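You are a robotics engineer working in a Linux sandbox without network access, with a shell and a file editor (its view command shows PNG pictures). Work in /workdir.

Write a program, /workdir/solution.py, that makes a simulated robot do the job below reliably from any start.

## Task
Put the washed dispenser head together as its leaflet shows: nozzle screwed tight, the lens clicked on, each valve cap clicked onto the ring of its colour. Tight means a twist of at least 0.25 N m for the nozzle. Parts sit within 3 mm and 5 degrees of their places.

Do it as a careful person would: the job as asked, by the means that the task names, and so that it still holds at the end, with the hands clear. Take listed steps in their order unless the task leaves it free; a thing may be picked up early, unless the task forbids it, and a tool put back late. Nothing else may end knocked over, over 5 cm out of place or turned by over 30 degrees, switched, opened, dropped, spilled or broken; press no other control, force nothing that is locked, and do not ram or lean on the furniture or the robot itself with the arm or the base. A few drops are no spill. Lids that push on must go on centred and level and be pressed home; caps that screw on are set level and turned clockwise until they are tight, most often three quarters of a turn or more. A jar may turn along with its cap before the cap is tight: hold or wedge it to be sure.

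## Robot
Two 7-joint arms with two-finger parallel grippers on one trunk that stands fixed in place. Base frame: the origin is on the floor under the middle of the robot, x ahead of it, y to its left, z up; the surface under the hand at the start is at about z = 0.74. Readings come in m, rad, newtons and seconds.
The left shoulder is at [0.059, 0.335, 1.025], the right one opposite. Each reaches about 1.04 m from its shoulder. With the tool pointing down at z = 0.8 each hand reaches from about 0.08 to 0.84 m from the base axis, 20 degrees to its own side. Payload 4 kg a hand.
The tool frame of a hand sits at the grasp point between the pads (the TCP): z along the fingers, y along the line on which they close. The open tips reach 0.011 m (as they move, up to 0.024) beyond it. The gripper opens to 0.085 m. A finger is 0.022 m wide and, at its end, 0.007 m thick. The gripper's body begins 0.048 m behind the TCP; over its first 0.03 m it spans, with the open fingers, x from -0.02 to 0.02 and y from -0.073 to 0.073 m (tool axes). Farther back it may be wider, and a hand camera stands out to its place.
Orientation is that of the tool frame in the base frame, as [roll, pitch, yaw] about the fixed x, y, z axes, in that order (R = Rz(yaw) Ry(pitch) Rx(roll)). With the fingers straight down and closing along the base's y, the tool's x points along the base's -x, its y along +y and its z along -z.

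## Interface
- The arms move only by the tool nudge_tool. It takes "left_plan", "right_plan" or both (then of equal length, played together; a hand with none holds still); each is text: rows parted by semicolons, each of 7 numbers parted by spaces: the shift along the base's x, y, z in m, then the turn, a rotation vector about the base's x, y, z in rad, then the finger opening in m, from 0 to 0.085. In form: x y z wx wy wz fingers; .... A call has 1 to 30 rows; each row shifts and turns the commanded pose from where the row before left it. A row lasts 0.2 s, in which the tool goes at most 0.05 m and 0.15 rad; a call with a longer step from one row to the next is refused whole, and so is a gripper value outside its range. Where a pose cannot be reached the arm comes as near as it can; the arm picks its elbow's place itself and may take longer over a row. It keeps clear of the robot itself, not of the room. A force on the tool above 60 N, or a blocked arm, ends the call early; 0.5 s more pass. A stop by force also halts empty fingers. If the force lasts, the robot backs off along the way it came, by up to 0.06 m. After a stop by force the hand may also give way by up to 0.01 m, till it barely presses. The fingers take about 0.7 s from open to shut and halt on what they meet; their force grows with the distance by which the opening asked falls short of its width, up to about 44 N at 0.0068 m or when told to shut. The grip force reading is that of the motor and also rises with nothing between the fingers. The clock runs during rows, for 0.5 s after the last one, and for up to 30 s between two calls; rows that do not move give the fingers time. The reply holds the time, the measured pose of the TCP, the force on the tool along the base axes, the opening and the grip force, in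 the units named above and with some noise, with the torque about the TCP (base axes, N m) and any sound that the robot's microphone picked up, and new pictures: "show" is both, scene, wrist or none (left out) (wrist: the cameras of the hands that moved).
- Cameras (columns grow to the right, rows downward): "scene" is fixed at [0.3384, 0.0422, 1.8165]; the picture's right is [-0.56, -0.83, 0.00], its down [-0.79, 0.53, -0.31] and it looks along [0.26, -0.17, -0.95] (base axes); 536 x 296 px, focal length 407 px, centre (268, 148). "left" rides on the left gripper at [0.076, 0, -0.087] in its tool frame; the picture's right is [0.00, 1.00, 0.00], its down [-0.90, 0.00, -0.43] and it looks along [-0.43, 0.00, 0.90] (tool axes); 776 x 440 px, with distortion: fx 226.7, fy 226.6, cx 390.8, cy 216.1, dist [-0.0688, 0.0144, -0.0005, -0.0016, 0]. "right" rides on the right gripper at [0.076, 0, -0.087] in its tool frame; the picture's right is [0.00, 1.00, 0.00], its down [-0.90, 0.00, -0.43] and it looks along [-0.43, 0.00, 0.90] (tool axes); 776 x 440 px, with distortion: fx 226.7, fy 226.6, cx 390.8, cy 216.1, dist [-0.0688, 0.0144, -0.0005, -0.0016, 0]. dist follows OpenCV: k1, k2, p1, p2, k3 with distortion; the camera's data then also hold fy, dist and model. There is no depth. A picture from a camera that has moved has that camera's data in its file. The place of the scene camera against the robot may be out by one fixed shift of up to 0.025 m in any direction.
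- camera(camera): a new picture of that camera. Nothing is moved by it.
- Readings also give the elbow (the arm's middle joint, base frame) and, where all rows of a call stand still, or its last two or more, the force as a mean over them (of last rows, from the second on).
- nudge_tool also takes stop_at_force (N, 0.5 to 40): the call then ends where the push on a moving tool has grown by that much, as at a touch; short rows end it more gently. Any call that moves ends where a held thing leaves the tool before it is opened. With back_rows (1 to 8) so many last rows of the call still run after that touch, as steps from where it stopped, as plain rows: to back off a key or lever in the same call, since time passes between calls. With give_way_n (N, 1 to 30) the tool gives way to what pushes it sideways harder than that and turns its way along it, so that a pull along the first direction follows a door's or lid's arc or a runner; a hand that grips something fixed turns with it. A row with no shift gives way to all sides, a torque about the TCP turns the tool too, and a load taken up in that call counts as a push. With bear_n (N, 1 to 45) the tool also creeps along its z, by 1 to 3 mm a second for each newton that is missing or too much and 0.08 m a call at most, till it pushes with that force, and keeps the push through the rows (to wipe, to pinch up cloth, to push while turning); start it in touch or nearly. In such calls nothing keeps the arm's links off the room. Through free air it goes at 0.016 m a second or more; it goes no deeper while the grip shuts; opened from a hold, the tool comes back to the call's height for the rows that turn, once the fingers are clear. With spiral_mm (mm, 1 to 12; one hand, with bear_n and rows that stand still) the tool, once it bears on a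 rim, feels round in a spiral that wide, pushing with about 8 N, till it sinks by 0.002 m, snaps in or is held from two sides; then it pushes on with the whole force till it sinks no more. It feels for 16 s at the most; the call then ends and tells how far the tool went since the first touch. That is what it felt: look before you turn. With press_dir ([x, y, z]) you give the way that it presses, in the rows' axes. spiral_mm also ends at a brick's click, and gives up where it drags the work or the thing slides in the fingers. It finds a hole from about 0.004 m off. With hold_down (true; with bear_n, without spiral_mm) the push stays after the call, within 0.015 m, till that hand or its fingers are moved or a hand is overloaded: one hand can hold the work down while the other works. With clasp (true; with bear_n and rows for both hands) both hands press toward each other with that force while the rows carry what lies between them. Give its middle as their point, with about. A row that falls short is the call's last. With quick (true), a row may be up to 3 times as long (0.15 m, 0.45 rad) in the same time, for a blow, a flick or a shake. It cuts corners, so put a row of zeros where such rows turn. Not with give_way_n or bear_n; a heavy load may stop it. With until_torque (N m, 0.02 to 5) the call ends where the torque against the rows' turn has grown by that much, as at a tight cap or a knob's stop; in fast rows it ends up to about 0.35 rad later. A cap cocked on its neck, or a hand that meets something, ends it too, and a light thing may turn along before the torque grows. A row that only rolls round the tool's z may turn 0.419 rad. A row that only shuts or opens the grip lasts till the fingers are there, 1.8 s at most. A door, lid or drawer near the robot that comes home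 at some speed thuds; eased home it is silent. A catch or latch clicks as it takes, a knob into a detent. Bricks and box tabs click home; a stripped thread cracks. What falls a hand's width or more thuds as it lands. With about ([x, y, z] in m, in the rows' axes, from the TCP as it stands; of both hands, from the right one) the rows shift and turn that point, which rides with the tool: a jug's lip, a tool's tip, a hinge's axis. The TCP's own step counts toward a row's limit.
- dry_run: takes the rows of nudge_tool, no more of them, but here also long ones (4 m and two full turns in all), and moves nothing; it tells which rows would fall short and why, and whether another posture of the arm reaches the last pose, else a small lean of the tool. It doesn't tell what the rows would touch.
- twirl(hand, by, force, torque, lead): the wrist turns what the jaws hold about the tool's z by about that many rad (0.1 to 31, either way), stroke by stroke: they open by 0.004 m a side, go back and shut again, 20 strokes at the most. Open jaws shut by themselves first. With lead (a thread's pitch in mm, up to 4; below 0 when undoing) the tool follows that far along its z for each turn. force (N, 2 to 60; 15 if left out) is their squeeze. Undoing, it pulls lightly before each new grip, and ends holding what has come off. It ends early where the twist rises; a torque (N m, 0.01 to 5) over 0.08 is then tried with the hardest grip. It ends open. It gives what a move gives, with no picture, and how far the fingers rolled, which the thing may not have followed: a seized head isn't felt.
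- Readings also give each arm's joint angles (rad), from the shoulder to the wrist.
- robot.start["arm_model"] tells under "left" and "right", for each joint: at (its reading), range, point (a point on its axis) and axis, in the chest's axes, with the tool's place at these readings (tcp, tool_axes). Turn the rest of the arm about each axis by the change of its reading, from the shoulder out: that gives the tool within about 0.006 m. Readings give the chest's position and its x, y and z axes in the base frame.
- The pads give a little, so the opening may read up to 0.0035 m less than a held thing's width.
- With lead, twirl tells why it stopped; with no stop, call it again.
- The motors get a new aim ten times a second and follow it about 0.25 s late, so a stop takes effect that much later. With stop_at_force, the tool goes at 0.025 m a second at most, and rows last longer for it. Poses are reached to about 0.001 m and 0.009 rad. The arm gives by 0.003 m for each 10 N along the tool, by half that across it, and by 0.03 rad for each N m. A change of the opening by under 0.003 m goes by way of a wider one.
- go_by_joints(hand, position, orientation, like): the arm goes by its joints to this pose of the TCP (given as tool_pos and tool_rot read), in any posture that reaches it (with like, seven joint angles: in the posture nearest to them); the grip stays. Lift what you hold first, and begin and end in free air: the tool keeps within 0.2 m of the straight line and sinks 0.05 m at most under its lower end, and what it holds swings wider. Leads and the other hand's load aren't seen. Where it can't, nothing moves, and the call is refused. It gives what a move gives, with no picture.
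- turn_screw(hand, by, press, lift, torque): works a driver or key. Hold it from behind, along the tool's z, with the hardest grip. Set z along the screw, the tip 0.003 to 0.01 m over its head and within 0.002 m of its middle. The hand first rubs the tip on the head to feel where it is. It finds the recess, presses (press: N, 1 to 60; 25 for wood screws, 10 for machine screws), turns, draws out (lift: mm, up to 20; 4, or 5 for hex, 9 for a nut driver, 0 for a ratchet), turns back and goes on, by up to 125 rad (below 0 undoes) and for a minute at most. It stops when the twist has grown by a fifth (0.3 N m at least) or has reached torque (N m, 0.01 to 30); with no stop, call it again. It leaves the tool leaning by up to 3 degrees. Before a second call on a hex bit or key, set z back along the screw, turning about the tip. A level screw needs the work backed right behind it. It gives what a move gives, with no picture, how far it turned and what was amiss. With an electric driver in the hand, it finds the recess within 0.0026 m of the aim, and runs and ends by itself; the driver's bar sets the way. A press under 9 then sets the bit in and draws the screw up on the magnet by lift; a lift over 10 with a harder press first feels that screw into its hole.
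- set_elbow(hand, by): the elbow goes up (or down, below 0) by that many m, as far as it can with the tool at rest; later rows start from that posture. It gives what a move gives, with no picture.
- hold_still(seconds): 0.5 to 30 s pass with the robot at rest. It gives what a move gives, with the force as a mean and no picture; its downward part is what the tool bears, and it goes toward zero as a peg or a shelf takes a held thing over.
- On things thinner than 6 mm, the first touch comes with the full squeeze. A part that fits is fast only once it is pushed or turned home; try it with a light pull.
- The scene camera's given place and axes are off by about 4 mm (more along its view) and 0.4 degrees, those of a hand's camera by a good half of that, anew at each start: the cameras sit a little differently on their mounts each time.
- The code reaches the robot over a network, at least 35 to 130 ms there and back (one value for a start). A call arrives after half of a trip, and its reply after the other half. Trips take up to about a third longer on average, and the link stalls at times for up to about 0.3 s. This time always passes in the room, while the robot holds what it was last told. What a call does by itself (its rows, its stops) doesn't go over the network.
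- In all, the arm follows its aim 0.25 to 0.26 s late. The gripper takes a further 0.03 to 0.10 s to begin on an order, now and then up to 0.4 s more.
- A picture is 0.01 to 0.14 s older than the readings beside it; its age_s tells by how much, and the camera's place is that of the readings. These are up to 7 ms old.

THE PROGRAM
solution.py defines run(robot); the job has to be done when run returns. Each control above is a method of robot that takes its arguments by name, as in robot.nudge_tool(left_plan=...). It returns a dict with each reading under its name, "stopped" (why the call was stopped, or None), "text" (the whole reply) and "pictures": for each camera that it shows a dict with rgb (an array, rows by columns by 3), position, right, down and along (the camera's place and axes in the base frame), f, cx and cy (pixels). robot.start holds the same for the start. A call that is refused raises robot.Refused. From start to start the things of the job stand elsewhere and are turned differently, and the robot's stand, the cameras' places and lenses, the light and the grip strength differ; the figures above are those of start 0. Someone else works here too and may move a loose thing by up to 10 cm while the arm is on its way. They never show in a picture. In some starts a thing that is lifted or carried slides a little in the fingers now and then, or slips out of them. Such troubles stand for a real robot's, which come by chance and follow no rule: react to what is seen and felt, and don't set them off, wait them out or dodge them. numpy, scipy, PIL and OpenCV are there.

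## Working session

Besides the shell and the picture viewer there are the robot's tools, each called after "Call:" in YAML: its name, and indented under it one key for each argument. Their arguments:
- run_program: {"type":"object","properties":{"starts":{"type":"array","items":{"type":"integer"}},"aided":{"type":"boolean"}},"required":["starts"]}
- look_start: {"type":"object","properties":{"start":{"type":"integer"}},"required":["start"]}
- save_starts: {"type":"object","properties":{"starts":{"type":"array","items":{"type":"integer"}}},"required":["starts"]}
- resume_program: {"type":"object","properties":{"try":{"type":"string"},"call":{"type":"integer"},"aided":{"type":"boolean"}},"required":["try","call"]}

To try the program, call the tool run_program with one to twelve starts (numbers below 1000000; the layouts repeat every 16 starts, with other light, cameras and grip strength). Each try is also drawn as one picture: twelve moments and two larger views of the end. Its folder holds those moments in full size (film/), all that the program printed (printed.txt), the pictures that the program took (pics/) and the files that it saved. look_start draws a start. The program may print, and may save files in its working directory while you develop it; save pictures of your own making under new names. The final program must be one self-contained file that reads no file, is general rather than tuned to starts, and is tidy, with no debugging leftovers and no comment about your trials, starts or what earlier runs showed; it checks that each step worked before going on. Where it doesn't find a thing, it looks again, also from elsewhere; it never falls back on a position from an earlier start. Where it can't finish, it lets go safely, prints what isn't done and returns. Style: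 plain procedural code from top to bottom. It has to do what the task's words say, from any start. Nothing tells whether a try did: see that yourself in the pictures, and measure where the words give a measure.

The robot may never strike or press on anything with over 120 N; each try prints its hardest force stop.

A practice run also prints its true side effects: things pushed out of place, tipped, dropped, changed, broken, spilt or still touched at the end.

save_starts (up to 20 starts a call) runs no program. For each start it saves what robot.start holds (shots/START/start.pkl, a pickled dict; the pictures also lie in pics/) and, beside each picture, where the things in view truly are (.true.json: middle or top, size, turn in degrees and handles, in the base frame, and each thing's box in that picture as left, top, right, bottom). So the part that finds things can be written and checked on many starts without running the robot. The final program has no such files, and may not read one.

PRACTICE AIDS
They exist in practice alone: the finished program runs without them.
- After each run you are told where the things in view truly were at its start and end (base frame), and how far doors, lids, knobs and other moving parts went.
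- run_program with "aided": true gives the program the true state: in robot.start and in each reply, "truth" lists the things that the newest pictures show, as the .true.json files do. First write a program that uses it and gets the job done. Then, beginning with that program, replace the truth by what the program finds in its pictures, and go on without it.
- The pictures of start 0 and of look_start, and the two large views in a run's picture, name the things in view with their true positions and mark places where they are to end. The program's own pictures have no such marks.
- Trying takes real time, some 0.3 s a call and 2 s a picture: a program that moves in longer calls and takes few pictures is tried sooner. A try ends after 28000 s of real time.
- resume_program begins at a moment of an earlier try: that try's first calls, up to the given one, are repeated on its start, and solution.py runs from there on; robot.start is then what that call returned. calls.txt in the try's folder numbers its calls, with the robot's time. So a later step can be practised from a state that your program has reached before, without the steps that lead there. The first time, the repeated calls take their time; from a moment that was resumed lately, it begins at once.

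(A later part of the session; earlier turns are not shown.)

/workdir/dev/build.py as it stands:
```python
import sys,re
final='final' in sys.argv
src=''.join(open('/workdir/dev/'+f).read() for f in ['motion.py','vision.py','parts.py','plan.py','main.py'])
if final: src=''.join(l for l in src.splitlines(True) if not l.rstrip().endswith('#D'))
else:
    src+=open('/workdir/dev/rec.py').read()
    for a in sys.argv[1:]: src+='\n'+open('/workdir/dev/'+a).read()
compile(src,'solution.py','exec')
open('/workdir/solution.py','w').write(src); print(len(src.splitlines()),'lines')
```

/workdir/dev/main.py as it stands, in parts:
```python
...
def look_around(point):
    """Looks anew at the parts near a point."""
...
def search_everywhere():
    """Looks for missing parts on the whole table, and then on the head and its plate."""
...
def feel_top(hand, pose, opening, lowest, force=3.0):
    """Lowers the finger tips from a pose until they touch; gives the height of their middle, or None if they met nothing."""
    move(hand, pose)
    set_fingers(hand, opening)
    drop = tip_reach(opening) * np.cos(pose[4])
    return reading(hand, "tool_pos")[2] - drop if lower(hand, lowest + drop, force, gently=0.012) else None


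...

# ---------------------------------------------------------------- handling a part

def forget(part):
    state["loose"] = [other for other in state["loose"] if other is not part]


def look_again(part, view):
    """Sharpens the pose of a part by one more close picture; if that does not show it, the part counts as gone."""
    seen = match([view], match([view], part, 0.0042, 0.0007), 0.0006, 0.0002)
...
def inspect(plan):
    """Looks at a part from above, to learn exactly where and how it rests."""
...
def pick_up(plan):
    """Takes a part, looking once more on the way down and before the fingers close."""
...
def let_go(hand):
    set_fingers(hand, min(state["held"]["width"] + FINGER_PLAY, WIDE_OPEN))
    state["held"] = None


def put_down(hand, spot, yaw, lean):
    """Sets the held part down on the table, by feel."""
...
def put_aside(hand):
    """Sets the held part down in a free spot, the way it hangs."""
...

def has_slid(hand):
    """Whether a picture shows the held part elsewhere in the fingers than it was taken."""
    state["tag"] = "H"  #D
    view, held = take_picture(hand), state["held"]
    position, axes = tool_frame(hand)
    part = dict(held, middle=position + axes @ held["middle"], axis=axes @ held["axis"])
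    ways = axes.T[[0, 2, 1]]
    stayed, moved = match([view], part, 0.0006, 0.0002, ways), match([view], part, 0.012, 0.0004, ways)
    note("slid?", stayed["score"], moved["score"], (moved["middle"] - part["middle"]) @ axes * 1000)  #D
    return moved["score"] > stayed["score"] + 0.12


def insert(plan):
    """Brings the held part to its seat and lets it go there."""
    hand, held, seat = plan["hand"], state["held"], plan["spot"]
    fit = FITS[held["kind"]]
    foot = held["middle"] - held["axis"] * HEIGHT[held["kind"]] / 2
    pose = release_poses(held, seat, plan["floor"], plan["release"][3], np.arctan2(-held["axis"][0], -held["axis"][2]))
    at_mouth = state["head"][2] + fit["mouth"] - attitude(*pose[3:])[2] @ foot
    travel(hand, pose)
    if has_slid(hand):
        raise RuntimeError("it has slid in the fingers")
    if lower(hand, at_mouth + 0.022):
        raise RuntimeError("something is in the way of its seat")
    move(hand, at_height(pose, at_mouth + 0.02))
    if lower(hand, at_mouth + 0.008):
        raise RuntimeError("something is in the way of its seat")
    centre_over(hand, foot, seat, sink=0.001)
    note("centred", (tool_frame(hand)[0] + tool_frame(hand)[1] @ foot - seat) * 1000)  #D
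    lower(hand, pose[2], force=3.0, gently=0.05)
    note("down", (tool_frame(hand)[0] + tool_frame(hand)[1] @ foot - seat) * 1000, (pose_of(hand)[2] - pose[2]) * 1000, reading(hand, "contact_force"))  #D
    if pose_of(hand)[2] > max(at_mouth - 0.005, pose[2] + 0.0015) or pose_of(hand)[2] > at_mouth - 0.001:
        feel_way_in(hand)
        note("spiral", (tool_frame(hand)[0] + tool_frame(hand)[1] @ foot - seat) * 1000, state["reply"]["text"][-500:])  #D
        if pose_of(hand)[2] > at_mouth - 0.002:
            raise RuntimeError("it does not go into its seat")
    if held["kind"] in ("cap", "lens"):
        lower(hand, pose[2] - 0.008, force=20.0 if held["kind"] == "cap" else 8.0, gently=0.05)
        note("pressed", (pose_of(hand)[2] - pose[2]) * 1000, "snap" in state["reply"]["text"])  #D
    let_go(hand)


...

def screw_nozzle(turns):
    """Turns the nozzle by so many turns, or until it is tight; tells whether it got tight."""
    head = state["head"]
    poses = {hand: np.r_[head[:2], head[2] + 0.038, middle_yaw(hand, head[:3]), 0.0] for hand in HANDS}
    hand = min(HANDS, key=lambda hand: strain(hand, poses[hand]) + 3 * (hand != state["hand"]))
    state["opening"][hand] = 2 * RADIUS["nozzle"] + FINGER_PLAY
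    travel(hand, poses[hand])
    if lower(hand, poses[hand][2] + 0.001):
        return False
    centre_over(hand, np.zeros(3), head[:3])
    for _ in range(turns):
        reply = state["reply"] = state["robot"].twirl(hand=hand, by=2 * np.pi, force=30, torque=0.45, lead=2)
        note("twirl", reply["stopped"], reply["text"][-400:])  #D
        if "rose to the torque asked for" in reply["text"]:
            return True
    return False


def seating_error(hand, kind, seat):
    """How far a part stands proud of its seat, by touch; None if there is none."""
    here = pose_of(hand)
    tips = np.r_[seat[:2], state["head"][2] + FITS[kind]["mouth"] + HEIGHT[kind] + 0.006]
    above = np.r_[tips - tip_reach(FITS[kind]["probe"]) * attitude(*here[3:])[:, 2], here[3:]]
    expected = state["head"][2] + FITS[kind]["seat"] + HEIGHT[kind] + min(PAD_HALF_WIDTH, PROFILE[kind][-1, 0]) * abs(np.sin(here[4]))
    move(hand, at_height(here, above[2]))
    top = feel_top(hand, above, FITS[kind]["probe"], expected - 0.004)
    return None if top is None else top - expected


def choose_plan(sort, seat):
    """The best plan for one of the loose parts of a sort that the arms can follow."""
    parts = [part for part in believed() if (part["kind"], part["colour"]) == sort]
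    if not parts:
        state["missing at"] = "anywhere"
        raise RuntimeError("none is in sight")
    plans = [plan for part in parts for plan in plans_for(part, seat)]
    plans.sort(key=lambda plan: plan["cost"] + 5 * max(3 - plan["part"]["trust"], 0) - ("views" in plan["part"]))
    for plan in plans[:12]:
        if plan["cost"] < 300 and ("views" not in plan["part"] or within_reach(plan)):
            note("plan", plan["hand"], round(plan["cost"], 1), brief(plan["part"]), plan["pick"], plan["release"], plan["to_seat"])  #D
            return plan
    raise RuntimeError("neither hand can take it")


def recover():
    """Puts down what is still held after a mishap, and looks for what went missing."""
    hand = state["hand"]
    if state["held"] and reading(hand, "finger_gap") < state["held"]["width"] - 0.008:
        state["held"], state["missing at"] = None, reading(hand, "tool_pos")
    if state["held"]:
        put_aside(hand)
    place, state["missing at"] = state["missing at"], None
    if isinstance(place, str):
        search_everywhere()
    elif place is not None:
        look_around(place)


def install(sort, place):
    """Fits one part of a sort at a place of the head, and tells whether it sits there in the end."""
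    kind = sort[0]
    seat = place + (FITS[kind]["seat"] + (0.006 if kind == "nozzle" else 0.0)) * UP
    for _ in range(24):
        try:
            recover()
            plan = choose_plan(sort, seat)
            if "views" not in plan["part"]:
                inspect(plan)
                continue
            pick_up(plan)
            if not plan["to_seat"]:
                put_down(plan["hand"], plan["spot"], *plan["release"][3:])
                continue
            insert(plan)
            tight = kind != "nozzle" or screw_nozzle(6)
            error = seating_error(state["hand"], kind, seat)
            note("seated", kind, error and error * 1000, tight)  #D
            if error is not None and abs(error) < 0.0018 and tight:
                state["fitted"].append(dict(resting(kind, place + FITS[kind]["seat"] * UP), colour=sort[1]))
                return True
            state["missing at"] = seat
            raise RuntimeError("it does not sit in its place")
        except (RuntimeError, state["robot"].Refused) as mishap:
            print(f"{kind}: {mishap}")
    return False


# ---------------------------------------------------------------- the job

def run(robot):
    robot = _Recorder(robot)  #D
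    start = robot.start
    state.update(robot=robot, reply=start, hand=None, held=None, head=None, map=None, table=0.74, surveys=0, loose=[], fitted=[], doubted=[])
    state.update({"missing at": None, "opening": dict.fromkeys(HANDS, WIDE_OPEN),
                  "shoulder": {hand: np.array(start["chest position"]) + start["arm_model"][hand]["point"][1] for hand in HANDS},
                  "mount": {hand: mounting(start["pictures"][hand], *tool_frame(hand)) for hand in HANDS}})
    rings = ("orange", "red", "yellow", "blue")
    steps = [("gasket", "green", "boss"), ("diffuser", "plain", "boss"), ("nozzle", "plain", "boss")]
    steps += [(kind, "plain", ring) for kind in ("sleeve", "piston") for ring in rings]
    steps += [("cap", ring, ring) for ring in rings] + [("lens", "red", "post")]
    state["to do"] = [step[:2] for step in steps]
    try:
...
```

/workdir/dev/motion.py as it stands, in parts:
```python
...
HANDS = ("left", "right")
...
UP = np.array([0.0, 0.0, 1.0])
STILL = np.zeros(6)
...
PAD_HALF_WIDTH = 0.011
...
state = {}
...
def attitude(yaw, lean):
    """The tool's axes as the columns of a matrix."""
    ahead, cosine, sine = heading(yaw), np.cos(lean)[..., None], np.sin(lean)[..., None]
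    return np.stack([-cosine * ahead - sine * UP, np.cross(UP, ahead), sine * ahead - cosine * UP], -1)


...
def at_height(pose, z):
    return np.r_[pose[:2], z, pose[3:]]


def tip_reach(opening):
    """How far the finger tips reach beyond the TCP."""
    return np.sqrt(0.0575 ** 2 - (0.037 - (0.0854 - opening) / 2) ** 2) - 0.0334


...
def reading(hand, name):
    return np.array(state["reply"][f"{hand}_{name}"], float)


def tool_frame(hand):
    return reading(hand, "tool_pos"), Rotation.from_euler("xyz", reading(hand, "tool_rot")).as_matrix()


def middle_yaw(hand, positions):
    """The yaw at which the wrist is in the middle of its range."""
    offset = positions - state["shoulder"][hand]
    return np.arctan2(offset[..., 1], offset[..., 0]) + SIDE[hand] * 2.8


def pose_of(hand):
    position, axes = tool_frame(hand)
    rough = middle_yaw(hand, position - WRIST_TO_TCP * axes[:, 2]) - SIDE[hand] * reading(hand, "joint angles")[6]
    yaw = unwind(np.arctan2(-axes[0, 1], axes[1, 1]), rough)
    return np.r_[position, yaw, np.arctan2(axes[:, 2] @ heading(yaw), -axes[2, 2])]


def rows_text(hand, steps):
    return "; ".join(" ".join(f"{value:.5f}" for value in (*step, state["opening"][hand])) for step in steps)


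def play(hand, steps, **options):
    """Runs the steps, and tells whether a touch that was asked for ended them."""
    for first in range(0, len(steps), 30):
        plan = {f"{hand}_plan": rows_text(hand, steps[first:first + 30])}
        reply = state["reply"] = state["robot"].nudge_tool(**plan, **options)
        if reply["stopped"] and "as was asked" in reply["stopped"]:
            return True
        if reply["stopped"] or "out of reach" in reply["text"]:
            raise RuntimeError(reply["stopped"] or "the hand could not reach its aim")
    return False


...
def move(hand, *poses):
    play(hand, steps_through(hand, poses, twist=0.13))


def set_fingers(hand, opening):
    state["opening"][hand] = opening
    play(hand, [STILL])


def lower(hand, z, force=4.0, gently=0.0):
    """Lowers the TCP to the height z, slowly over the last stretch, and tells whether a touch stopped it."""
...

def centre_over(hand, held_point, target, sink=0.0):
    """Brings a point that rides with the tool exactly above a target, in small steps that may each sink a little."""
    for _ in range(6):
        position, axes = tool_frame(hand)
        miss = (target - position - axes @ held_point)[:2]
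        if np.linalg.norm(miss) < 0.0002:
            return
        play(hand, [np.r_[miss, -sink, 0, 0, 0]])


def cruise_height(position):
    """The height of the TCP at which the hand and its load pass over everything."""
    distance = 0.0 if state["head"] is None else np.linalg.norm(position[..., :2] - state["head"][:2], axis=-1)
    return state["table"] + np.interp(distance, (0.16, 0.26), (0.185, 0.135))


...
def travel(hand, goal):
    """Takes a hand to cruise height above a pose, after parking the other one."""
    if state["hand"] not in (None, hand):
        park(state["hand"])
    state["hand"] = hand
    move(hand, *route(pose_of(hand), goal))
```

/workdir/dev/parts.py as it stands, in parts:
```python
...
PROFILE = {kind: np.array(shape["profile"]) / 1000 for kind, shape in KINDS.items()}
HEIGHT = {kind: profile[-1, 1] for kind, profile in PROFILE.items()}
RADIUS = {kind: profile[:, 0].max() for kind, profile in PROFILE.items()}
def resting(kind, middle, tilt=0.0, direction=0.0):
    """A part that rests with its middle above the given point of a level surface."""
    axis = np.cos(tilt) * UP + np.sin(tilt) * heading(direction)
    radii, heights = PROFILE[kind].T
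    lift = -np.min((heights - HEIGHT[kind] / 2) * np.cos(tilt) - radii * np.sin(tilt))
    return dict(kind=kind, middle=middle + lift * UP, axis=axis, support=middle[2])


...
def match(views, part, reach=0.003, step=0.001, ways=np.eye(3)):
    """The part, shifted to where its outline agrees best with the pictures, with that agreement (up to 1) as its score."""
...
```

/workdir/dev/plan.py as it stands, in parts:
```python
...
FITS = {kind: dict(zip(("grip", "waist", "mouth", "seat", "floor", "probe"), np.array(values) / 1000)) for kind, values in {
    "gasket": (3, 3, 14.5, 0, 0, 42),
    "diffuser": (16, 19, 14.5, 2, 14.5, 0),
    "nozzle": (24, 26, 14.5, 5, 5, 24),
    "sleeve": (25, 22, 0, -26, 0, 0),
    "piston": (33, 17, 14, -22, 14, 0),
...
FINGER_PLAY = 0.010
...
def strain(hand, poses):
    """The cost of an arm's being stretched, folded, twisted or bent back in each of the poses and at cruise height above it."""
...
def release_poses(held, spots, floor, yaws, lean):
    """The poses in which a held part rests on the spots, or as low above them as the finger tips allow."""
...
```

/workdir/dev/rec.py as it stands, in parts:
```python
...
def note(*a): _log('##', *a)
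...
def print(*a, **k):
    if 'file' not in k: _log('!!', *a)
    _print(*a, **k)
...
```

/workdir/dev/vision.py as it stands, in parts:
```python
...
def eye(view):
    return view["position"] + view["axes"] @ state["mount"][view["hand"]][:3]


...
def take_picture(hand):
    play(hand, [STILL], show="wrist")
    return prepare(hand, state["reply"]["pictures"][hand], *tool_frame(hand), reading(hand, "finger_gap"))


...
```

```bash
cd /workdir/dev; python - <<'E'
s=open('motion.py').read()
old=s[s.index('def centre_over'):s.index('def cruise_height')]
new='''def centre_over(hand, held_point, target, sink=0.0):
    """Brings a point that rides with the tool above a target, by ever smaller corrections that even out the joints' play."""
    for count in range(1, 5):
        position, axes = tool_frame(hand)
        play(hand, [np.r_[(target - position - axes @ held_point)[:2] / count, -sink, 0, 0, 0]])


'''
s=s.replace(old,new)
s=s.replace('''def play(hand, steps, **options):
    """Runs the steps, and tells whether a touch that was asked for ended them."""
    for first in range(0, len(steps), 30):
        plan = {f"{hand}_plan": rows_text(hand, steps[first:first + 30])}
        reply = state["reply"] = state["robot"].nudge_tool(**plan, **options)
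''','''def nudge(hand, steps, **options):
    reply = state["reply"] = state["robot"].nudge_tool(**{f"{hand}_plan": rows_text(hand, steps)}, **options)
    state["clicked"] |= "snap" in reply["text"]
    return reply


def play(hand, steps, **options):
    """Runs the steps, and tells whether a touch that was asked for ended them."""
    for first in range(0, len(steps), 30):
        reply = nudge(hand, steps[first:first + 30], **options)
''')
open('motion.py','w').write(s)

s=open('main.py').read()
old=s[s.index('def has_slid'):s.index('def screw_nozzle')]
new='''def has_slid(hand):
    """Whether a picture shows the held part elsewhere in the fingers than it was taken."""
    state["tag"] = "H"  #D
    view, held = take_picture(hand), state["held"]
    position, axes = tool_frame(hand)
    part = dict(held, middle=position + axes @ held["middle"], axis=axes @ held["axis"])
    ray = (part["middle"] - eye(view)) / np.linalg.norm(part["middle"] - eye(view))
    aslant = np.cross(axes[:, 1], ray)
    stayed = match([view], part, 0.0005, 0.00025, np.array([aslant, 4 * ray, UP]))
    moved = match([view], part, 0.012, 0.0004, np.array([aslant, ray / 2, UP]))
    note("slid?", stayed["score"], moved["score"], (moved["middle"] - part["middle"]) @ aslant * 1000, (moved["middle"] - part["middle"]) @ axes * 1000)  #D
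    return moved["score"] > stayed["score"] + 0.12 and abs((moved["middle"] - part["middle"]) @ aslant) > 0.001


def insert(plan):
    """Brings the held part to its seat and lets it go there."""
    hand, held, seat = plan["hand"], state["held"], plan["spot"]
    fit = FITS[held["kind"]]
    foot = held["middle"] - held["axis"] * HEIGHT[held["kind"]] / 2
    pose = release_poses(held, seat, plan["floor"], plan["release"][3], np.arctan2(-held["axis"][0], -held["axis"][2]))
    at_mouth = state["head"][2] + fit["mouth"] - attitude(*pose[3:])[2] @ foot
    travel(hand, pose)
    if state["slides"] < 3 and has_slid(hand):
        state["slides"] += 1
        raise RuntimeError("it has slid in the fingers")
    if lower(hand, at_mouth + 0.022):
        raise RuntimeError("something is in the way of its seat")
    move(hand, at_height(pose, at_mouth + 0.02))
    state.update({"at seat": True, "clicked": False})
    lower(hand, at_mouth + 0.008)
    centre_over(hand, foot, seat, sink=0.001)
    note("centred", (tool_frame(hand)[0] + tool_frame(hand)[1] @ foot - seat) * 1000)  #D
    entered = min(max(at_mouth - 0.005, pose[2] + 0.0015), at_mouth - 0.001)
    for force in (3.0, 6.0):
        if not lower(hand, pose[2], force, gently=0.05) or pose_of(hand)[2] < entered:
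            break
    note("down", force, (tool_frame(hand)[0] + tool_frame(hand)[1] @ foot - seat) * 1000, (pose_of(hand)[2] - pose[2]) * 1000, reading(hand, "contact_force"))  #D
    if pose_of(hand)[2] > entered:
        nudge(hand, [STILL] * 3, bear_n=8, spiral_mm=4, press_dir=list(-UP))
        note("spiral raw", state["reply"]["stopped"])  #D
        nudge(hand, [STILL] * 3, give_way_n=2)
        note("spiral", (tool_frame(hand)[0] + tool_frame(hand)[1] @ foot - seat) * 1000)  #D
        if pose_of(hand)[2] > at_mouth - 0.002:
            raise RuntimeError("it does not go into its seat")
    if held["kind"] in CLICK_FORCE:
        lower(hand, pose[2] - 0.015, CLICK_FORCE[held["kind"]], gently=0.05)
        note("pressed", (pose_of(hand)[2] - pose[2]) * 1000, state["clicked"])  #D
    let_go(hand)


'''
s=s.replace(old,new)

old=s[s.index('def seating_error'):s.index('def choose_plan')]
new='''def seating_error(hand, kind, seat, force=3.0):
    """How far a part stands proud of its seat when the finger tips press on it; None if there is none."""
    here = pose_of(hand)
    tips = np.r_[seat[:2], state["head"][2] + FITS[kind]["mouth"] + HEIGHT[kind] + 0.006]
    above = np.r_[tips - tip_reach(FITS[kind]["probe"]) * attitude(*here[3:])[:, 2], here[3:]]
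    expected = seat[2] + HEIGHT[kind] + min(PAD_HALF_WIDTH, PROFILE[kind][-1, 0]) * abs(np.sin(here[4]))
    move(hand, at_height(here, above[2]))
    top = feel_top(hand, above, FITS[kind]["probe"], expected - 0.003 - force / 2000, force)
    note("felt", kind, force, top and (top - expected) * 1000, state["clicked"])  #D
    return None if top is None else top - expected


def make_fast(sort, seat):
    """Screws or presses home the part that was left at its seat, and feels that it sits there. One that does not is loose again."""
    kind = sort[0]
    state["at seat"] = False
    tight = kind != "nozzle" or screw_nozzle(6)
    error = seating_error(state["hand"], kind, seat)
    if error is not None and kind != "nozzle" and (error > SEATED or kind in CLICK_FORCE and not state["clicked"]):
        error = seating_error(state["hand"], kind, seat, CLICK_FORCE.get(kind, 8.0))
    if error is None or error < -SEATED:
        state["missing at"] = seat
        raise RuntimeError("it is not in its seat")
    if error > SEATED or not tight:
        if kind == "nozzle":
            screw_nozzle(-4)
            error = seating_error(state["hand"], kind, seat) or error
        support = state["head"][2] + FITS[kind]["floor"]
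        state["loose"].append(dict(resting(kind, seat + error * UP), support=support, colour=sort[1], trust=9.0))
        raise RuntimeError("it does not sit fast in its seat")
    state["fitted"].append(dict(resting(kind, seat), colour=sort[1]))


'''
s=s.replace(old,new)

old=s[s.index('def screw_nozzle'):s.index('def seating_error')]
new='''def screw_nozzle(turns):
    """Turns the nozzle by so many turns, back if below 0, or until it is tight; tells whether it got tight."""
    head, way = state["head"], np.sign(turns)
    poses = {hand: np.r_[head[:2], head[2] + 0.038, middle_yaw(hand, head[:3]), 0.0] for hand in HANDS}
    hand = min(HANDS, key=lambda hand: strain(hand, poses[hand]) + 3 * (hand != state["hand"]))
    state["opening"][hand] = 2 * RADIUS["nozzle"] + FINGER_PLAY
    travel(hand, poses[hand])
    if lower(hand, poses[hand][2] + 0.001):
        return False
    centre_over(hand, np.zeros(3), head[:3])
    for _ in range(abs(turns)):
        reply = state["reply"] = state["robot"].twirl(hand=hand, by=way * 2 * np.pi, force=30, torque=0.45, lead=way * 2.0)
        note("twirl", reply["stopped"])  #D
        if reply["stopped"]:
            break
    set_fingers(hand, state["opening"][hand])
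    return "rose to the torque asked for" in reply["text"]


'''
s=s.replace(old,new)

old=s[s.index('def install'):s.index('# ---------------------------------------------------------------- the job')]
new='''def install(sort, place):
    """Fits one part of a sort at a place of the head, and tells whether it sits there in the end."""
    kind = sort[0]
    seat = place + FITS[kind]["seat"] * UP
    state["slides"] = 0
    for _ in range(30):
        try:
            recover()
            if state["at seat"]:
                make_fast(sort, seat)
                return True
            plan = choose_plan(sort, seat + THREAD_LENGTH * UP * (kind == "nozzle"))
            if "views" not in plan["part"]:
                inspect(plan)
                continue
            pick_up(plan)
            if plan["to_seat"]:
                insert(plan)
            else:
                put_down(plan["hand"], plan["spot"], *plan["release"][3:])
        except (RuntimeError, state["robot"].Refused) as mishap:
            print(f"{kind}: {mishap}")
    return False


'''
s=s.replace(old,new)

old=s[s.index('def recover'):s.index('def install')]
new='''def recover():
    """Puts down what is still held after a mishap, and looks for what went missing."""
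    hand = state["hand"]
    if state["held"]:
        play(hand, [STILL] * 3)
    if state["held"] and reading(hand, "finger_gap") < state["held"]["width"] - 0.008:
        state["held"], state["missing at"] = None, None if state["at seat"] else reading(hand, "tool_pos")
    if state["held"]:
        state["at seat"] = False
        put_aside(hand)
    place, state["missing at"] = state["missing at"], None
    if isinstance(place, str):
        search_everywhere()
    elif place is not None:
        look_around(place)


'''
s=s.replace(old,new)
s=s.replace('''state.update({"missing at": None, "opening"''','''state.update({"missing at": None, "at seat": False, "clicked": False, "opening"''')
s=s.replace('''# ---------------------------------------------------------------- handling a part

''','''# ---------------------------------------------------------------- handling a part

CLICK_FORCE = {"cap": 20.0, "lens": 8.0}
THREAD_LENGTH = 0.006
SEATED = 0.0018


''')
open('main.py','w').write(s)
E
python build.py; grep -n "twirl" ../runs/010_start1/log.txt | cut -c1-330
```

```text
1253 lines
170: 259.5   c139 twirl r 1 {'by': 6.283185307179586, 'force': 30, 'torque': 0.45, 'lead': 2} [582.1  30.3 831.6] [ 0.2 -1.5 -0.1] 64.9 [ 0.8  1.   0.4  1.  -0.4  1.2 -2.6] fingers rolled: 6.283 | strokes: 3
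171: 282.5 ## twirl None tact_force: [0.2, -1.5, -0.1]
182: 282.5   c140 twirl r 1 {'by': 6.283185307179586, 'force': 30, 'torque': 0.45, 'lead': 2} [581.9  29.8 830.2] [ 0.   0.5 -0.1] 64.9 [ 0.8  1.   0.4  1.  -0.4  1.2 -2.6] fingers rolled: 6.283 | strokes: 3
183: 315.2 ## twirl None tact_force: [0.0, 0.5, -0.1]
194: 315.2   c141 twirl r 1 {'by': 6.283185307179586, 'force': 30, 'torque': 0.45, 'lead': 2} [582.3  30.2 828.9] [ 0.1 -0.5 -0.7] 64.9 [ 0.8  1.   0.5  1.  -0.4  1.2 -2.6] fingers rolled: 6.283 | strokes: 3
195: 347.6 ## twirl None ntact_force: [0.1, -0.5, -0.7]
206: 347.6   c142 twirl r 1 {'by': 6.283185307179586, 'force': 30, 'torque': 0.45, 'lead': 2} [582.8  30.3 829.7] [-0.4 -0.6 -0.1] 64.9 [ 0.5  1.  -0.2  1.   0.2  1.2  0.1] fingers rolled: 0.017 | strokes: 2 | stopped: the twist at the wrist rose to the torque asked for
207: 368.9 ## twirl the twist at the wrist rose to the torque asked for  -0.11]
```

```bash
cd /workdir/dev; python - <<'E'
s=open('main.py').read()
s=s.replace('''    lower(hand, at_mouth + 0.008)
    centre''','''    if lower(hand, at_mouth + 0.008):
        raise RuntimeError("something is in the way of its seat")
    centre''')
s=s.replace('''    kind = sort[0]
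    state["at seat"] = False
    tight''','''    kind = sort[0]
    tight''')
s=s.replace('''CLICK_FORCE.get(kind, 8.0))
''','''CLICK_FORCE.get(kind, 8.0))
    state["at seat"] = False
''')
open('main.py','w').write(s)
E
python build.py
```

```text
1254 lines
```

Call:
run_program:
  starts: [0,2,11]
  aided: true

```text
start 0: the program ran to its end; ended at 960 s after 516 calls; force stops 0; side effects: none; picture: runs/011_start0/film.png
truly, at the start (base frame, m): valve sleeve middle [0.776, 0.214, 0.76], turned 22.0 degrees; valve piston middle [0.453, 0.018, 0.764], turned 163.0 degrees; valve sleeve middle [0.442, -0.093, 0.76], turned 19.0 degrees; valve piston middle [0.721, 0.167, 0.764], turned 95.0 degrees; valve sleeve middle [0.785, 0.303, 0.76], turned 180.0 degrees; valve piston middle [0.71, 0.033, 0.764], turned 120.0 degrees; valve sleeve middle [0.564, 0.105, 0.76], turned -26.0 degrees; valve piston middle [0.56, -0.173, 0.764], turned 115.0 degrees; nozzle gasket middle [0.705, -0.264, 0.752], turned 59.0 degrees; diffuser middle [0.632, -0.183, 0.753], turned -59.0 degrees; yellow valve cap middle [0.415, -0.475, 0.756], turned 26.0 degrees; blue valve cap middle [0.599, -0.398, 0.756], turned -115.0 degrees; orange valve cap middle [0.585, -0.458, 0.756], turned -90.0 degrees; red valve cap middle [0.584, -0.509, 0.756], turned 106.0 degrees; nozzle middle [0.509, -0.298, 0.772], turned 25.0 degrees; pilot lens middle [0.448, -0.189, 0.751], turned -20.0 degrees
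truly, at the end (base frame, m): valve sleeve middle [0.544, -0.031, 0.789], turned 3.0 degrees; valve piston middle [0.62, -0.108, 0.797], turned 163.0 degrees; valve sleeve middle [0.62, -0.108, 0.789], turned 19.0 degrees; valve piston middle [0.544, -0.032, 0.797], turned 97.0 degrees; valve sleeve middle [0.62, -0.031, 0.789], turned 88.0 degrees; valve piston middle [0.62, -0.032, 0.797], turned -173.0 degrees; valve piston middle [0.544, -0.108, 0.797], turned 35.0 degrees; nozzle gasket middle [0.582, -0.07, 0.797], turned 56.0 degrees; diffuser middle [0.582, -0.069, 0.81], turned -60.0 degrees; yellow valve cap middle [0.544, -0.032, 0.811], turned 22.0 degrees; blue valve cap middle [0.62, -0.032, 0.811], turned 160.0 degrees; orange valve cap middle [0.62, -0.108, 0.811], turned -81.0 degrees; red valve cap middle [0.544, -0.108, 0.811], turned 36.0 degrees; nozzle middle [0.582, -0.07, 0.832], turned 17.0 degrees; pilot lens middle [0.521, -0.07, 0.806], turned -19.0 degrees; yellow syrup line middle [0.553, 0.516, 0.744]
cap: it is not where it was seen
The dispenser head is together.

start 2: the program ran to its end; ended at 917 s after 497 calls; force stops 0; side effects: none; picture: runs/011_start2/film.png
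truly, at the start (base frame, m): valve sleeve middle [0.568, 0.323, 0.76], turned -176.0 degrees; valve piston middle [0.416, 0.056, 0.764], turned -150.0 degrees; valve sleeve middle [0.719, 0.06, 0.76], turned 52.0 degrees; valve piston middle [0.55, 0.263, 0.764], turned 155.0 degrees; valve sleeve middle [0.528, 0.143, 0.76], turned 55.0 degrees; valve piston middle [0.691, 0.147, 0.764], turned 23.0 degrees; valve sleeve middle [0.502, 0.193, 0.76], turned 117.0 degrees; valve piston middle [0.312, 0.085, 0.764], turned -128.0 degrees; nozzle gasket middle [0.494, -0.202, 0.752], turned 72.0 degrees; diffuser middle [0.735, -0.274, 0.753], turned 30.0 degrees; yellow valve cap middle [0.582, -0.338, 0.756], turned 154.0 degrees; blue valve cap middle [0.425, -0.388, 0.756], turned -72.0 degrees; orange valve cap middle [0.631, -0.158, 0.756], turned 54.0 degrees; red valve cap middle [0.448, -0.07, 0.756], turned -22.0 degrees; nozzle middle [0.377, -0.216, 0.772], turned 52.0 degrees; pilot lens middle [0.679, -0.192, 0.751], turned 93.0 degrees
truly, at the end (base frame, m): valve sleeve middle [0.544, 0.018, 0.789], turned -176.0 degrees; valve piston middle [0.621, -0.058, 0.797], turned -148.0 degrees; valve sleeve middle [0.62, 0.019, 0.789], turned -43.0 degrees; valve piston middle [0.62, 0.018, 0.797], turned 152.0 degrees; valve sleeve middle [0.62, -0.058, 0.789], turned 59.0 degrees; valve piston middle [0.545, 0.018, 0.797], turned 28.0 degrees; valve sleeve middle [0.544, -0.058, 0.789], turned 34.0 degrees; valve piston middle [0.544, -0.058, 0.797], turned 155.0 degrees; diffuser middle [0.582, -0.02, 0.81], turned 22.0 degrees; yellow valve cap middle [0.544, 0.018, 0.811], turned 146.0 degrees; blue valve cap middle [0.62, 0.018, 0.811], turned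 -151.0 degrees; orange valve cap middle [0.62, -0.058, 0.811], turned 54.0 degrees; red valve cap middle [0.544, -0.058, 0.811], turned -112.0 degrees; nozzle middle [0.582, -0.02, 0.832], turned 41.0 degrees; pilot lens middle [0.521, -0.02, 0.806], turned 93.0 degrees; yellow syrup line middle [0.553, 0.566, 0.744]
The dispenser head is together.

start 11: the program ran to its end; ended at 1013 s after 555 calls; force stops 0; side effects: none; picture: runs/011_start11/film.png
truly, at the start (base frame, m): valve sleeve middle [0.694, 0.389, 0.76], turned 53.0 degrees; valve piston middle [0.433, 0.136, 0.764], turned -151.0 degrees; valve sleeve middle [0.342, 0.26, 0.76], turned 129.0 degrees; valve piston middle [0.607, 0.213, 0.764], turned 170.0 degrees; valve sleeve middle [0.624, 0.449, 0.76], turned -136.0 degrees; valve piston middle [0.522, 0.223, 0.764], turned 22.0 degrees; valve sleeve middle [0.721, 0.278, 0.76], turned 16.0 degrees; valve piston middle [0.549, 0.31, 0.747], turned 76.0 degrees; nozzle gasket middle [0.589, -0.158, 0.752], turned 116.0 degrees; diffuser middle [0.67, -0.084, 0.753], turned 85.0 degrees; yellow valve cap middle [0.555, -0.077, 0.756], turned -124.0 degrees; blue valve cap middle [0.431, 0.075, 0.756], turned 164.0 degrees; orange valve cap middle [0.658, -0.218, 0.756], turned -10.0 degrees; red valve cap middle [0.695, -0.026, 0.756], turned -18.0 degrees; nozzle middle [0.483, -0.157, 0.772], turned -44.0 degrees; pilot lens middle [0.692, -0.288, 0.751], turned 26.0 degrees
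truly, at the end (base frame, m): valve sleeve middle [0.62, 0.118, 0.789], turned -139.0 degrees; valve piston middle [0.621, 0.118, 0.797], turned 94.0 degrees; diffuser middle [0.582, 0.08, 0.81], turned 85.0 degrees; yellow valve cap middle [0.544, 0.118, 0.811], turned -125.0 degrees; blue valve cap middle [0.62, 0.118, 0.811], turned 165.0 degrees; orange valve cap middle [0.62, 0.042, 0.811], turned -9.0 degrees; red valve cap middle [0.544, 0.042, 0.811], turned -27.0 degrees; nozzle middle [0.582, 0.08, 0.832], turned -54.0 degrees; pilot lens middle [0.521, 0.08, 0.806], turned 36.0 degrees; carrier sled middle [0.552, -0.54, 0.761], turned -90.0 degrees; piston rack middle [0.52, 0.371, 0.752], turned -107.0 degrees; yellow syrup line middle [0.553, 0.666, 0.744]; yellow connector middle [0.658, 0.624, 0.748], turned 90.0 degrees
piston: the fingers did not close on it
The dispenser head is together.
```

```bash
cd /workdir/runs; for r in 011_start0 011_start2 011_start11; do echo == $r; grep -h "!!\|## felt\|## down\|## spiral\|## pressed\|## slid" $r/log.txt | awk '{$1=$1};1' | sed 's/## //' | awk '{printf "%s%s", ($2=="slid?"||$2=="!!")?"\n":" | ", $0}' | cut -c1-230; echo; done
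```

```text
== 011_start0

167.8 slid? 0.85 0.84 -0.00 [-0.6 -0. 0.8] | 179.8 down 6.00 [-0.41 0.25 8.1 ] 0.86 [ 0.6 -0.2 1.2] | 186.0 felt gasket 3.00 0.06 False
204.0 slid? 0.68 0.65 -0.00 [-0.46 -0. 0.65] | 214.2 down 3.00 [-0.18 0.36 5.3 ] -0.75 [ 0.1 -0.2 0.3] | 220.6 felt diffuser 3.00 -0.30 False
238.7 slid? 0.44 0.44 -0.00 [-0.76 -0. 0.93] | 249.1 down 3.00 [-0.13 -0.41 0.3 ] 0.26 [ 0.1 -0.6 0.5] | 374.0 felt nozzle 3.00 0.04 False
393.3 slid? 0.72 0.70 0.40 [-0.35 -0. 1.22] | 404.6 down 3.00 [-0.27 0.28 10.5 ] 0.03 [ 0.6 0.1 -0.5] | 411.2 felt sleeve 3.00 0.07 False
430.9 slid? 0.55 0.55 -0.00 [-1.59 -0.01 2.31] | 442.2 down 3.00 [-0.48 0.14 11.1 ] 0.14 [ 0.7 -0.6 -0.5] | 448.9 felt sleeve 3.00 -0.03 False
478.1 slid? 0.35 0.38 -0.00 [-3.4 -0.03 4.94] | 489.5 down 3.00 [ 0.87 0.45 12.6 ] 0.90 [ 0.2 0. -0.3] | 496.2 felt sleeve 3.00 -0.21 False
518.0 slid? 0.64 0.62 0.80 [-0.24 -0.01 1.77] | 529.4 down 3.00 [-0.72 0.4 12.18] -0.14 [ 0.7 -1.3 0. ] | 536.2 felt sleeve 3.00 -0.33 False
566.5 slid? 0.55 0.55 0.40 [ 0.55 0. -0.11] | 577.7 down 3.00 [ 0.16 0.16 12.4 ] -0.33 [-0.3 -0.1 -0.8] | 584.9 felt piston 3.00 0.00 False
602.9 slid? 0.64 0.65 -0.00 [-0.88 -0. 1.33] | 614.3 down 3.00 [ 0.13 0.37 11.6 ] -0.35 [0. 0. 0.6] | 621.7 felt piston 3.00 -0.11 False
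652.8 slid? 0.52 0.73 0.80 [-1.99 -0.02 4.44] | 664.0 down 3.00 [-0.74 0.34 11.8 ] -0.36 [ 0.1 -0.5 -0.8] | 671.3 felt piston 3.00 -0.12 False
689.5 slid? 0.52 0.55 -0.40 [-3.66 -0.02 4.77] | 700.7 down 3.00 [-0.51 -0.15 14.3 ] 0.31 [-0.3 -0.8 0. ] | 708.3 felt piston 3.00 -0.02 False
743.3 slid? 0.75 0.73 -0.40 [-1.03 -0. 0.73] | 754.7 down 3.00 [-0.04 0.25 1.41] 1.35 [-0.4 -0.1 0.6] | 757.1 pressed 0.05 True | 763.3 felt cap 3.00 0.08 True
786.2 slid? 0.78 0.79 -0.00 [-1.06 -0. 1.46] | 797.6 down 3.00 [-0.38 0.25 1.3 ] 1.28 [ 0.1 0.4 -0.7] | 799.9 pressed 0.28 True | 806.2 felt cap 3.00 0.28 True
819.9 !! cap: it is not where it was seen
848.6 slid? 0.74 0.74 -0.00 [-0.12 -0. 0.16] | 860.5 down 6.00 [ 0.3 0.59 11.9 ] 11.89 [0.3 0.3 0.4] | 863.8 spiral raw stopped in row 3 (right hand): it sank and bears again, or is held from two sides; the commanded pose is now t
895.8 slid? 0.71 0.71 -0.00 [-0.35 -0. 0.49] | 907.2 down 3.00 [-0.13 0.34 1.5 ] 1.48 [-0.5 -0.3 0. ] | 909.7 pressed 0.28 True | 915.9 felt cap 3.00 0.07 True
935.3 slid? 0.46 0.46 0.40 [ 1.26 0. -1.06] | 946.2 down 3.00 [-0.01 -0.03 1.1 ] 1.09 [-0.5 -0.2 1.3] | 947.6 pressed 0.09 True | 953.7 felt lens 3.00 -0.70 True
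960.1 !! The dispenser head is together.

== 011_start2

165.1 slid? 0.82 0.84 -0.40 [-0.91 0.01 0.58] | 176.0 down 3.00 [ 0.32 -0.16 5.8 ] 0.30 [ 0.5 0.6 -0.5] | 182.1 felt gasket 3.00 0.17 False
201.5 slid? 0.58 0.57 -0.00 [-0.11 0. 0.17] | 211.7 down 3.00 [0.25 0.61 4.8 ] -0.48 [0.1 0.2 0.4] | 217.7 felt diffuser 3.00 -0.02 False
236.5 slid? 0.50 0.51 -0.40 [-1.05 0.01 0.7 ] | 246.7 down 3.00 [-0.16 0.3 0.1 ] 0.09 [ 1.9 -1. 0.5] | 375.1 felt nozzle 3.00 -0.06 False
394.6 slid? 0.74 0.74 0.40 [-0.24 0.01 1.05] | 406.0 down 3.00 [-0.52 0.16 11.5 ] -0.45 [-0.2 -0.2 -0.5] | 412.6 felt sleeve 3.00 0.10 False
432.9 slid? 0.54 0.54 0.40 [-0.99 0.02 2.22] | 444.2 down 3.00 [-0.63 0.07 10.31] 1.03 [ 0.6 -1.7 -0.6] | 450.9 felt sleeve 3.00 0.09 False
480.1 slid? 0.59 0.60 -0.40 [-2.34 0. 2.76] | 491.1 down 3.00 [-0.46 -0.52 11. ] -0.06 [ 1.3 0.1 -0.2] | 497.6 felt sleeve 3.00 -0.01 False
516.3 slid? 0.57 0.56 0.40 [-0.24 0. 1.05] | 527.2 down 3.00 [ 0.25 0.63 12.5 ] 0.10 [ 0.2 -0.4 -0.5] | 534.4 felt sleeve 3.00 -0.20 False
562.5 slid? 0.59 0.60 -0.40 [-0.77 0.01 0.46] | 573.8 down 3.00 [ 0.18 -0.21 12.21] 0.25 [-0.3 0.5 -0.3] | 581.1 felt piston 3.00 -0.14 False
600.6 slid? 0.65 0.65 -0.40 [-2.19 0.03 2.63] | 611.6 down 3.00 [-0.19 0.64 11.7 ] -0.45 [ 0.3 -0.1 -1.2] | 618.8 felt piston 3.00 0.06 False
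647.3 slid? 0.66 0.66 0.40 [ 0.77 -0. -0.46] | 658.5 down 3.00 [-0.48 0.44 12.6 ] 0.22 [-0.4 -0.1 -0.9] | 665.6 felt piston 3.00 -0.10 False
683.0 slid? 0.57 0.57 -0.40 [-1.1 0. 0.95] | 694.1 down 3.00 [ 0.14 -0.38 12.6 ] -0.28 [0.2 0.7 0.2] | 702.0 felt piston 3.00 -0.20 False
729.0 slid? 0.76 0.77 -0.40 [-0.56 0. 0.09] | 741.0 down 6.00 [0.38 0.58 0.49] 0.42 [-0.6 -0.4 0.1] | 743.2 pressed -4.78 True | 750.0 felt cap 3.00 -0.03 True
769.1 slid? 0.83 0.80 -0.40 [-1.61 0.02 1.56] | 780.3 down 3.00 [-0.08 0.37 1.3 ] 1.28 [-0.5 -0.1 1.5] | 782.5 pressed -0.02 True | 788.7 felt cap 3.00 0.09 True
808.4 slid? 0.74 0.71 0.00 [-0.59 0.01 0.81] | 819.5 down 3.00 [0.63 0.23 1.3 ] 1.29 [-0.5 -0.9 -0.3] | 821.9 pressed -3.01 True | 828.6 felt cap 3.00 0.30 True
850.0 slid? 0.73 0.73 -0.00 [-0.23 0. 0.33] | 862.2 down 6.00 [0.66 0.06 1.4 ] 1.40 [-1.2 -0.5 2.4] | 864.6 pressed -2.90 True | 871.4 felt cap 3.00 0.32 True
891.9 slid? 0.39 0.39 0.40 [ 1.6 -0.02 -1.56] | 902.5 down 3.00 [0.87 0.01 1.5 ] 1.47 [-0.4 0.4 -0.1] | 904.0 pressed -0.03 True | 910.0 felt lens 3.00 -0.50 True
916.9 !! The dispenser head is together.

== 011_start11

166.8 slid? 0.84 0.85 -0.40 [-1.03 -0.02 0.73] | 177.6 down 3.00 [-0.02 -0.92 5.6 ] -0.54 [ 0.7 -0.8 -0.3] | 183.4 felt gasket 3.00 0.11 False
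201.1 slid? 0.56 0.55 -0.40 [-1.13 -0.02 0.91] | 212.3 down 6.00 [0.68 0.56 9.9 ] 5.05 [ 0.5 -0.7 0.5] | 215.0 spiral raw stopped in row 3 (right hand): it sank and bears again, or is held from two sides; the commanded pose is now
242.4 slid? 0.55 0.55 -0.00 [-0.63 -0.02 0.77] | 252.1 down 3.00 [ 0.39 -0.21 1.1 ] 1.09 [-0.2 0.5 -0.4] | 376.4 felt nozzle 3.00 -0.33 False
397.1 slid? 0.69 0.69 -0.00 [-1.02 -0.02 1.48] | 408.2 down 3.00 [-0.13 0.37 9.2 ] -1.36 [-0.1 0.6 -0.5] | 415.6 felt sleeve 3.00 -0.02 False
445.5 slid? 0.55 0.56 0.40 [-0.72 -0.01 1.7 ] | 456.6 down 3.00 [-0.08 -0.85 10.2 ] 0.26 [0.2 1. 0.3] | 463.6 felt sleeve 3.00 -0.02 False
483.8 slid? 0.55 0.58 -0.00 [-2.18 -0.02 3.11] | 494.8 down 3.00 [ 0.12 0.31 10.3 ] 0.64 [ 0.6 -0.1 -0.2] | 501.2 felt sleeve 3.00 0.00 False
520.5 slid? 0.70 0.67 0.40 [-0.59 -0.01 1.54] | 531.4 down 3.00 [-0.46 -0.57 9.7 ] -0.36 [ 0.1 -0.6 -0.1] | 537.8 felt sleeve 3.00 0.20 False
557.6 slid? 0.62 0.61 0.40 [ 1.24 0.01 -1.09] | 568.4 down 3.00 [ 0.27 -0.15 15.01] 1.04 [ 0. 0. -1.2] | 575.4 felt piston 3.00 -0.11 False
593.9 slid? 0.56 0.58 0.80 [ 2.69 0.02 -2.52] | 604.7 down 3.00 [-0.22 -0.11 12.1 ] -0.95 [-0.2 1.2 -1.2] | 611.7 felt piston 3.00 -0.02 False
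632.1 slid? 0.62 0.62 -0.40 [-1.35 -0.01 1.26] | 643.2 down 3.00 [-0.13 0.56 13. ] -0.25 [-0.4 -0.4 0.5] | 650.5 felt piston 3.00 -0.04 False
666.4 !! piston: the fingers did not close on it
760.4 slid? 0.60 0.60 0.80 [ 2.01 0.02 -1.54] | 771.7 down 3.00 [ 0.94 -0.69 12.2 ] -0.17 [-0.7 -0.1 -0.2] | 778.9 felt piston 3.00 -0.16 False
804.0 slid? 0.65 0.76 0.80 [0.76 0. 0.32] | 815.5 down 6.00 [ 1.12 0.1 11.9 ] 11.88 [-1.2 -1. -0.5] | 822.9 spiral raw stopped in row 3 (right hand): it sank and bears again, or is held from two sides; the commanded pose is now th
853.0 slid? 0.76 0.77 -0.40 [-1.15 -0.02 0.89] | 864.9 down 6.00 [ 0.08 -0.38 1.31] 1.23 [-0.9 0. 2.7] | 867.4 pressed 0.13 True | 873.4 felt cap 3.00 0.11 True
894.3 slid? 0.74 0.75 -0.40 [-1.15 -0.02 0.89] | 906.2 down 6.00 [-0.15 0.81 1.7 ] 1.63 [ 0.2 -0.4 0.5] | 908.6 pressed 0.43 True | 914.7 felt cap 3.00 0.29 True
941.8 slid? 0.64 0.64 0.40 [ 0.08 -0. 0.56] | 952.8 down 3.00 [ 0.86 -0.01 1. ] 0.99 [-0.6 0.6 -0.2] | 954.9 pressed -0.11 True | 961.1 felt cap 3.00 0.18 True
986.9 slid? 0.33 0.33 0.40 [-0.27 -0.01 1.04] | 998.9 down 6.00 [ 0.02 -0.54 1. ] 0.99 [1.5 1.7 0.9] | 1000.4 pressed -0.21 True | 1006.1 felt lens 3.00 -0.70 True
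1013.4 !! The dispenser head is together.
```

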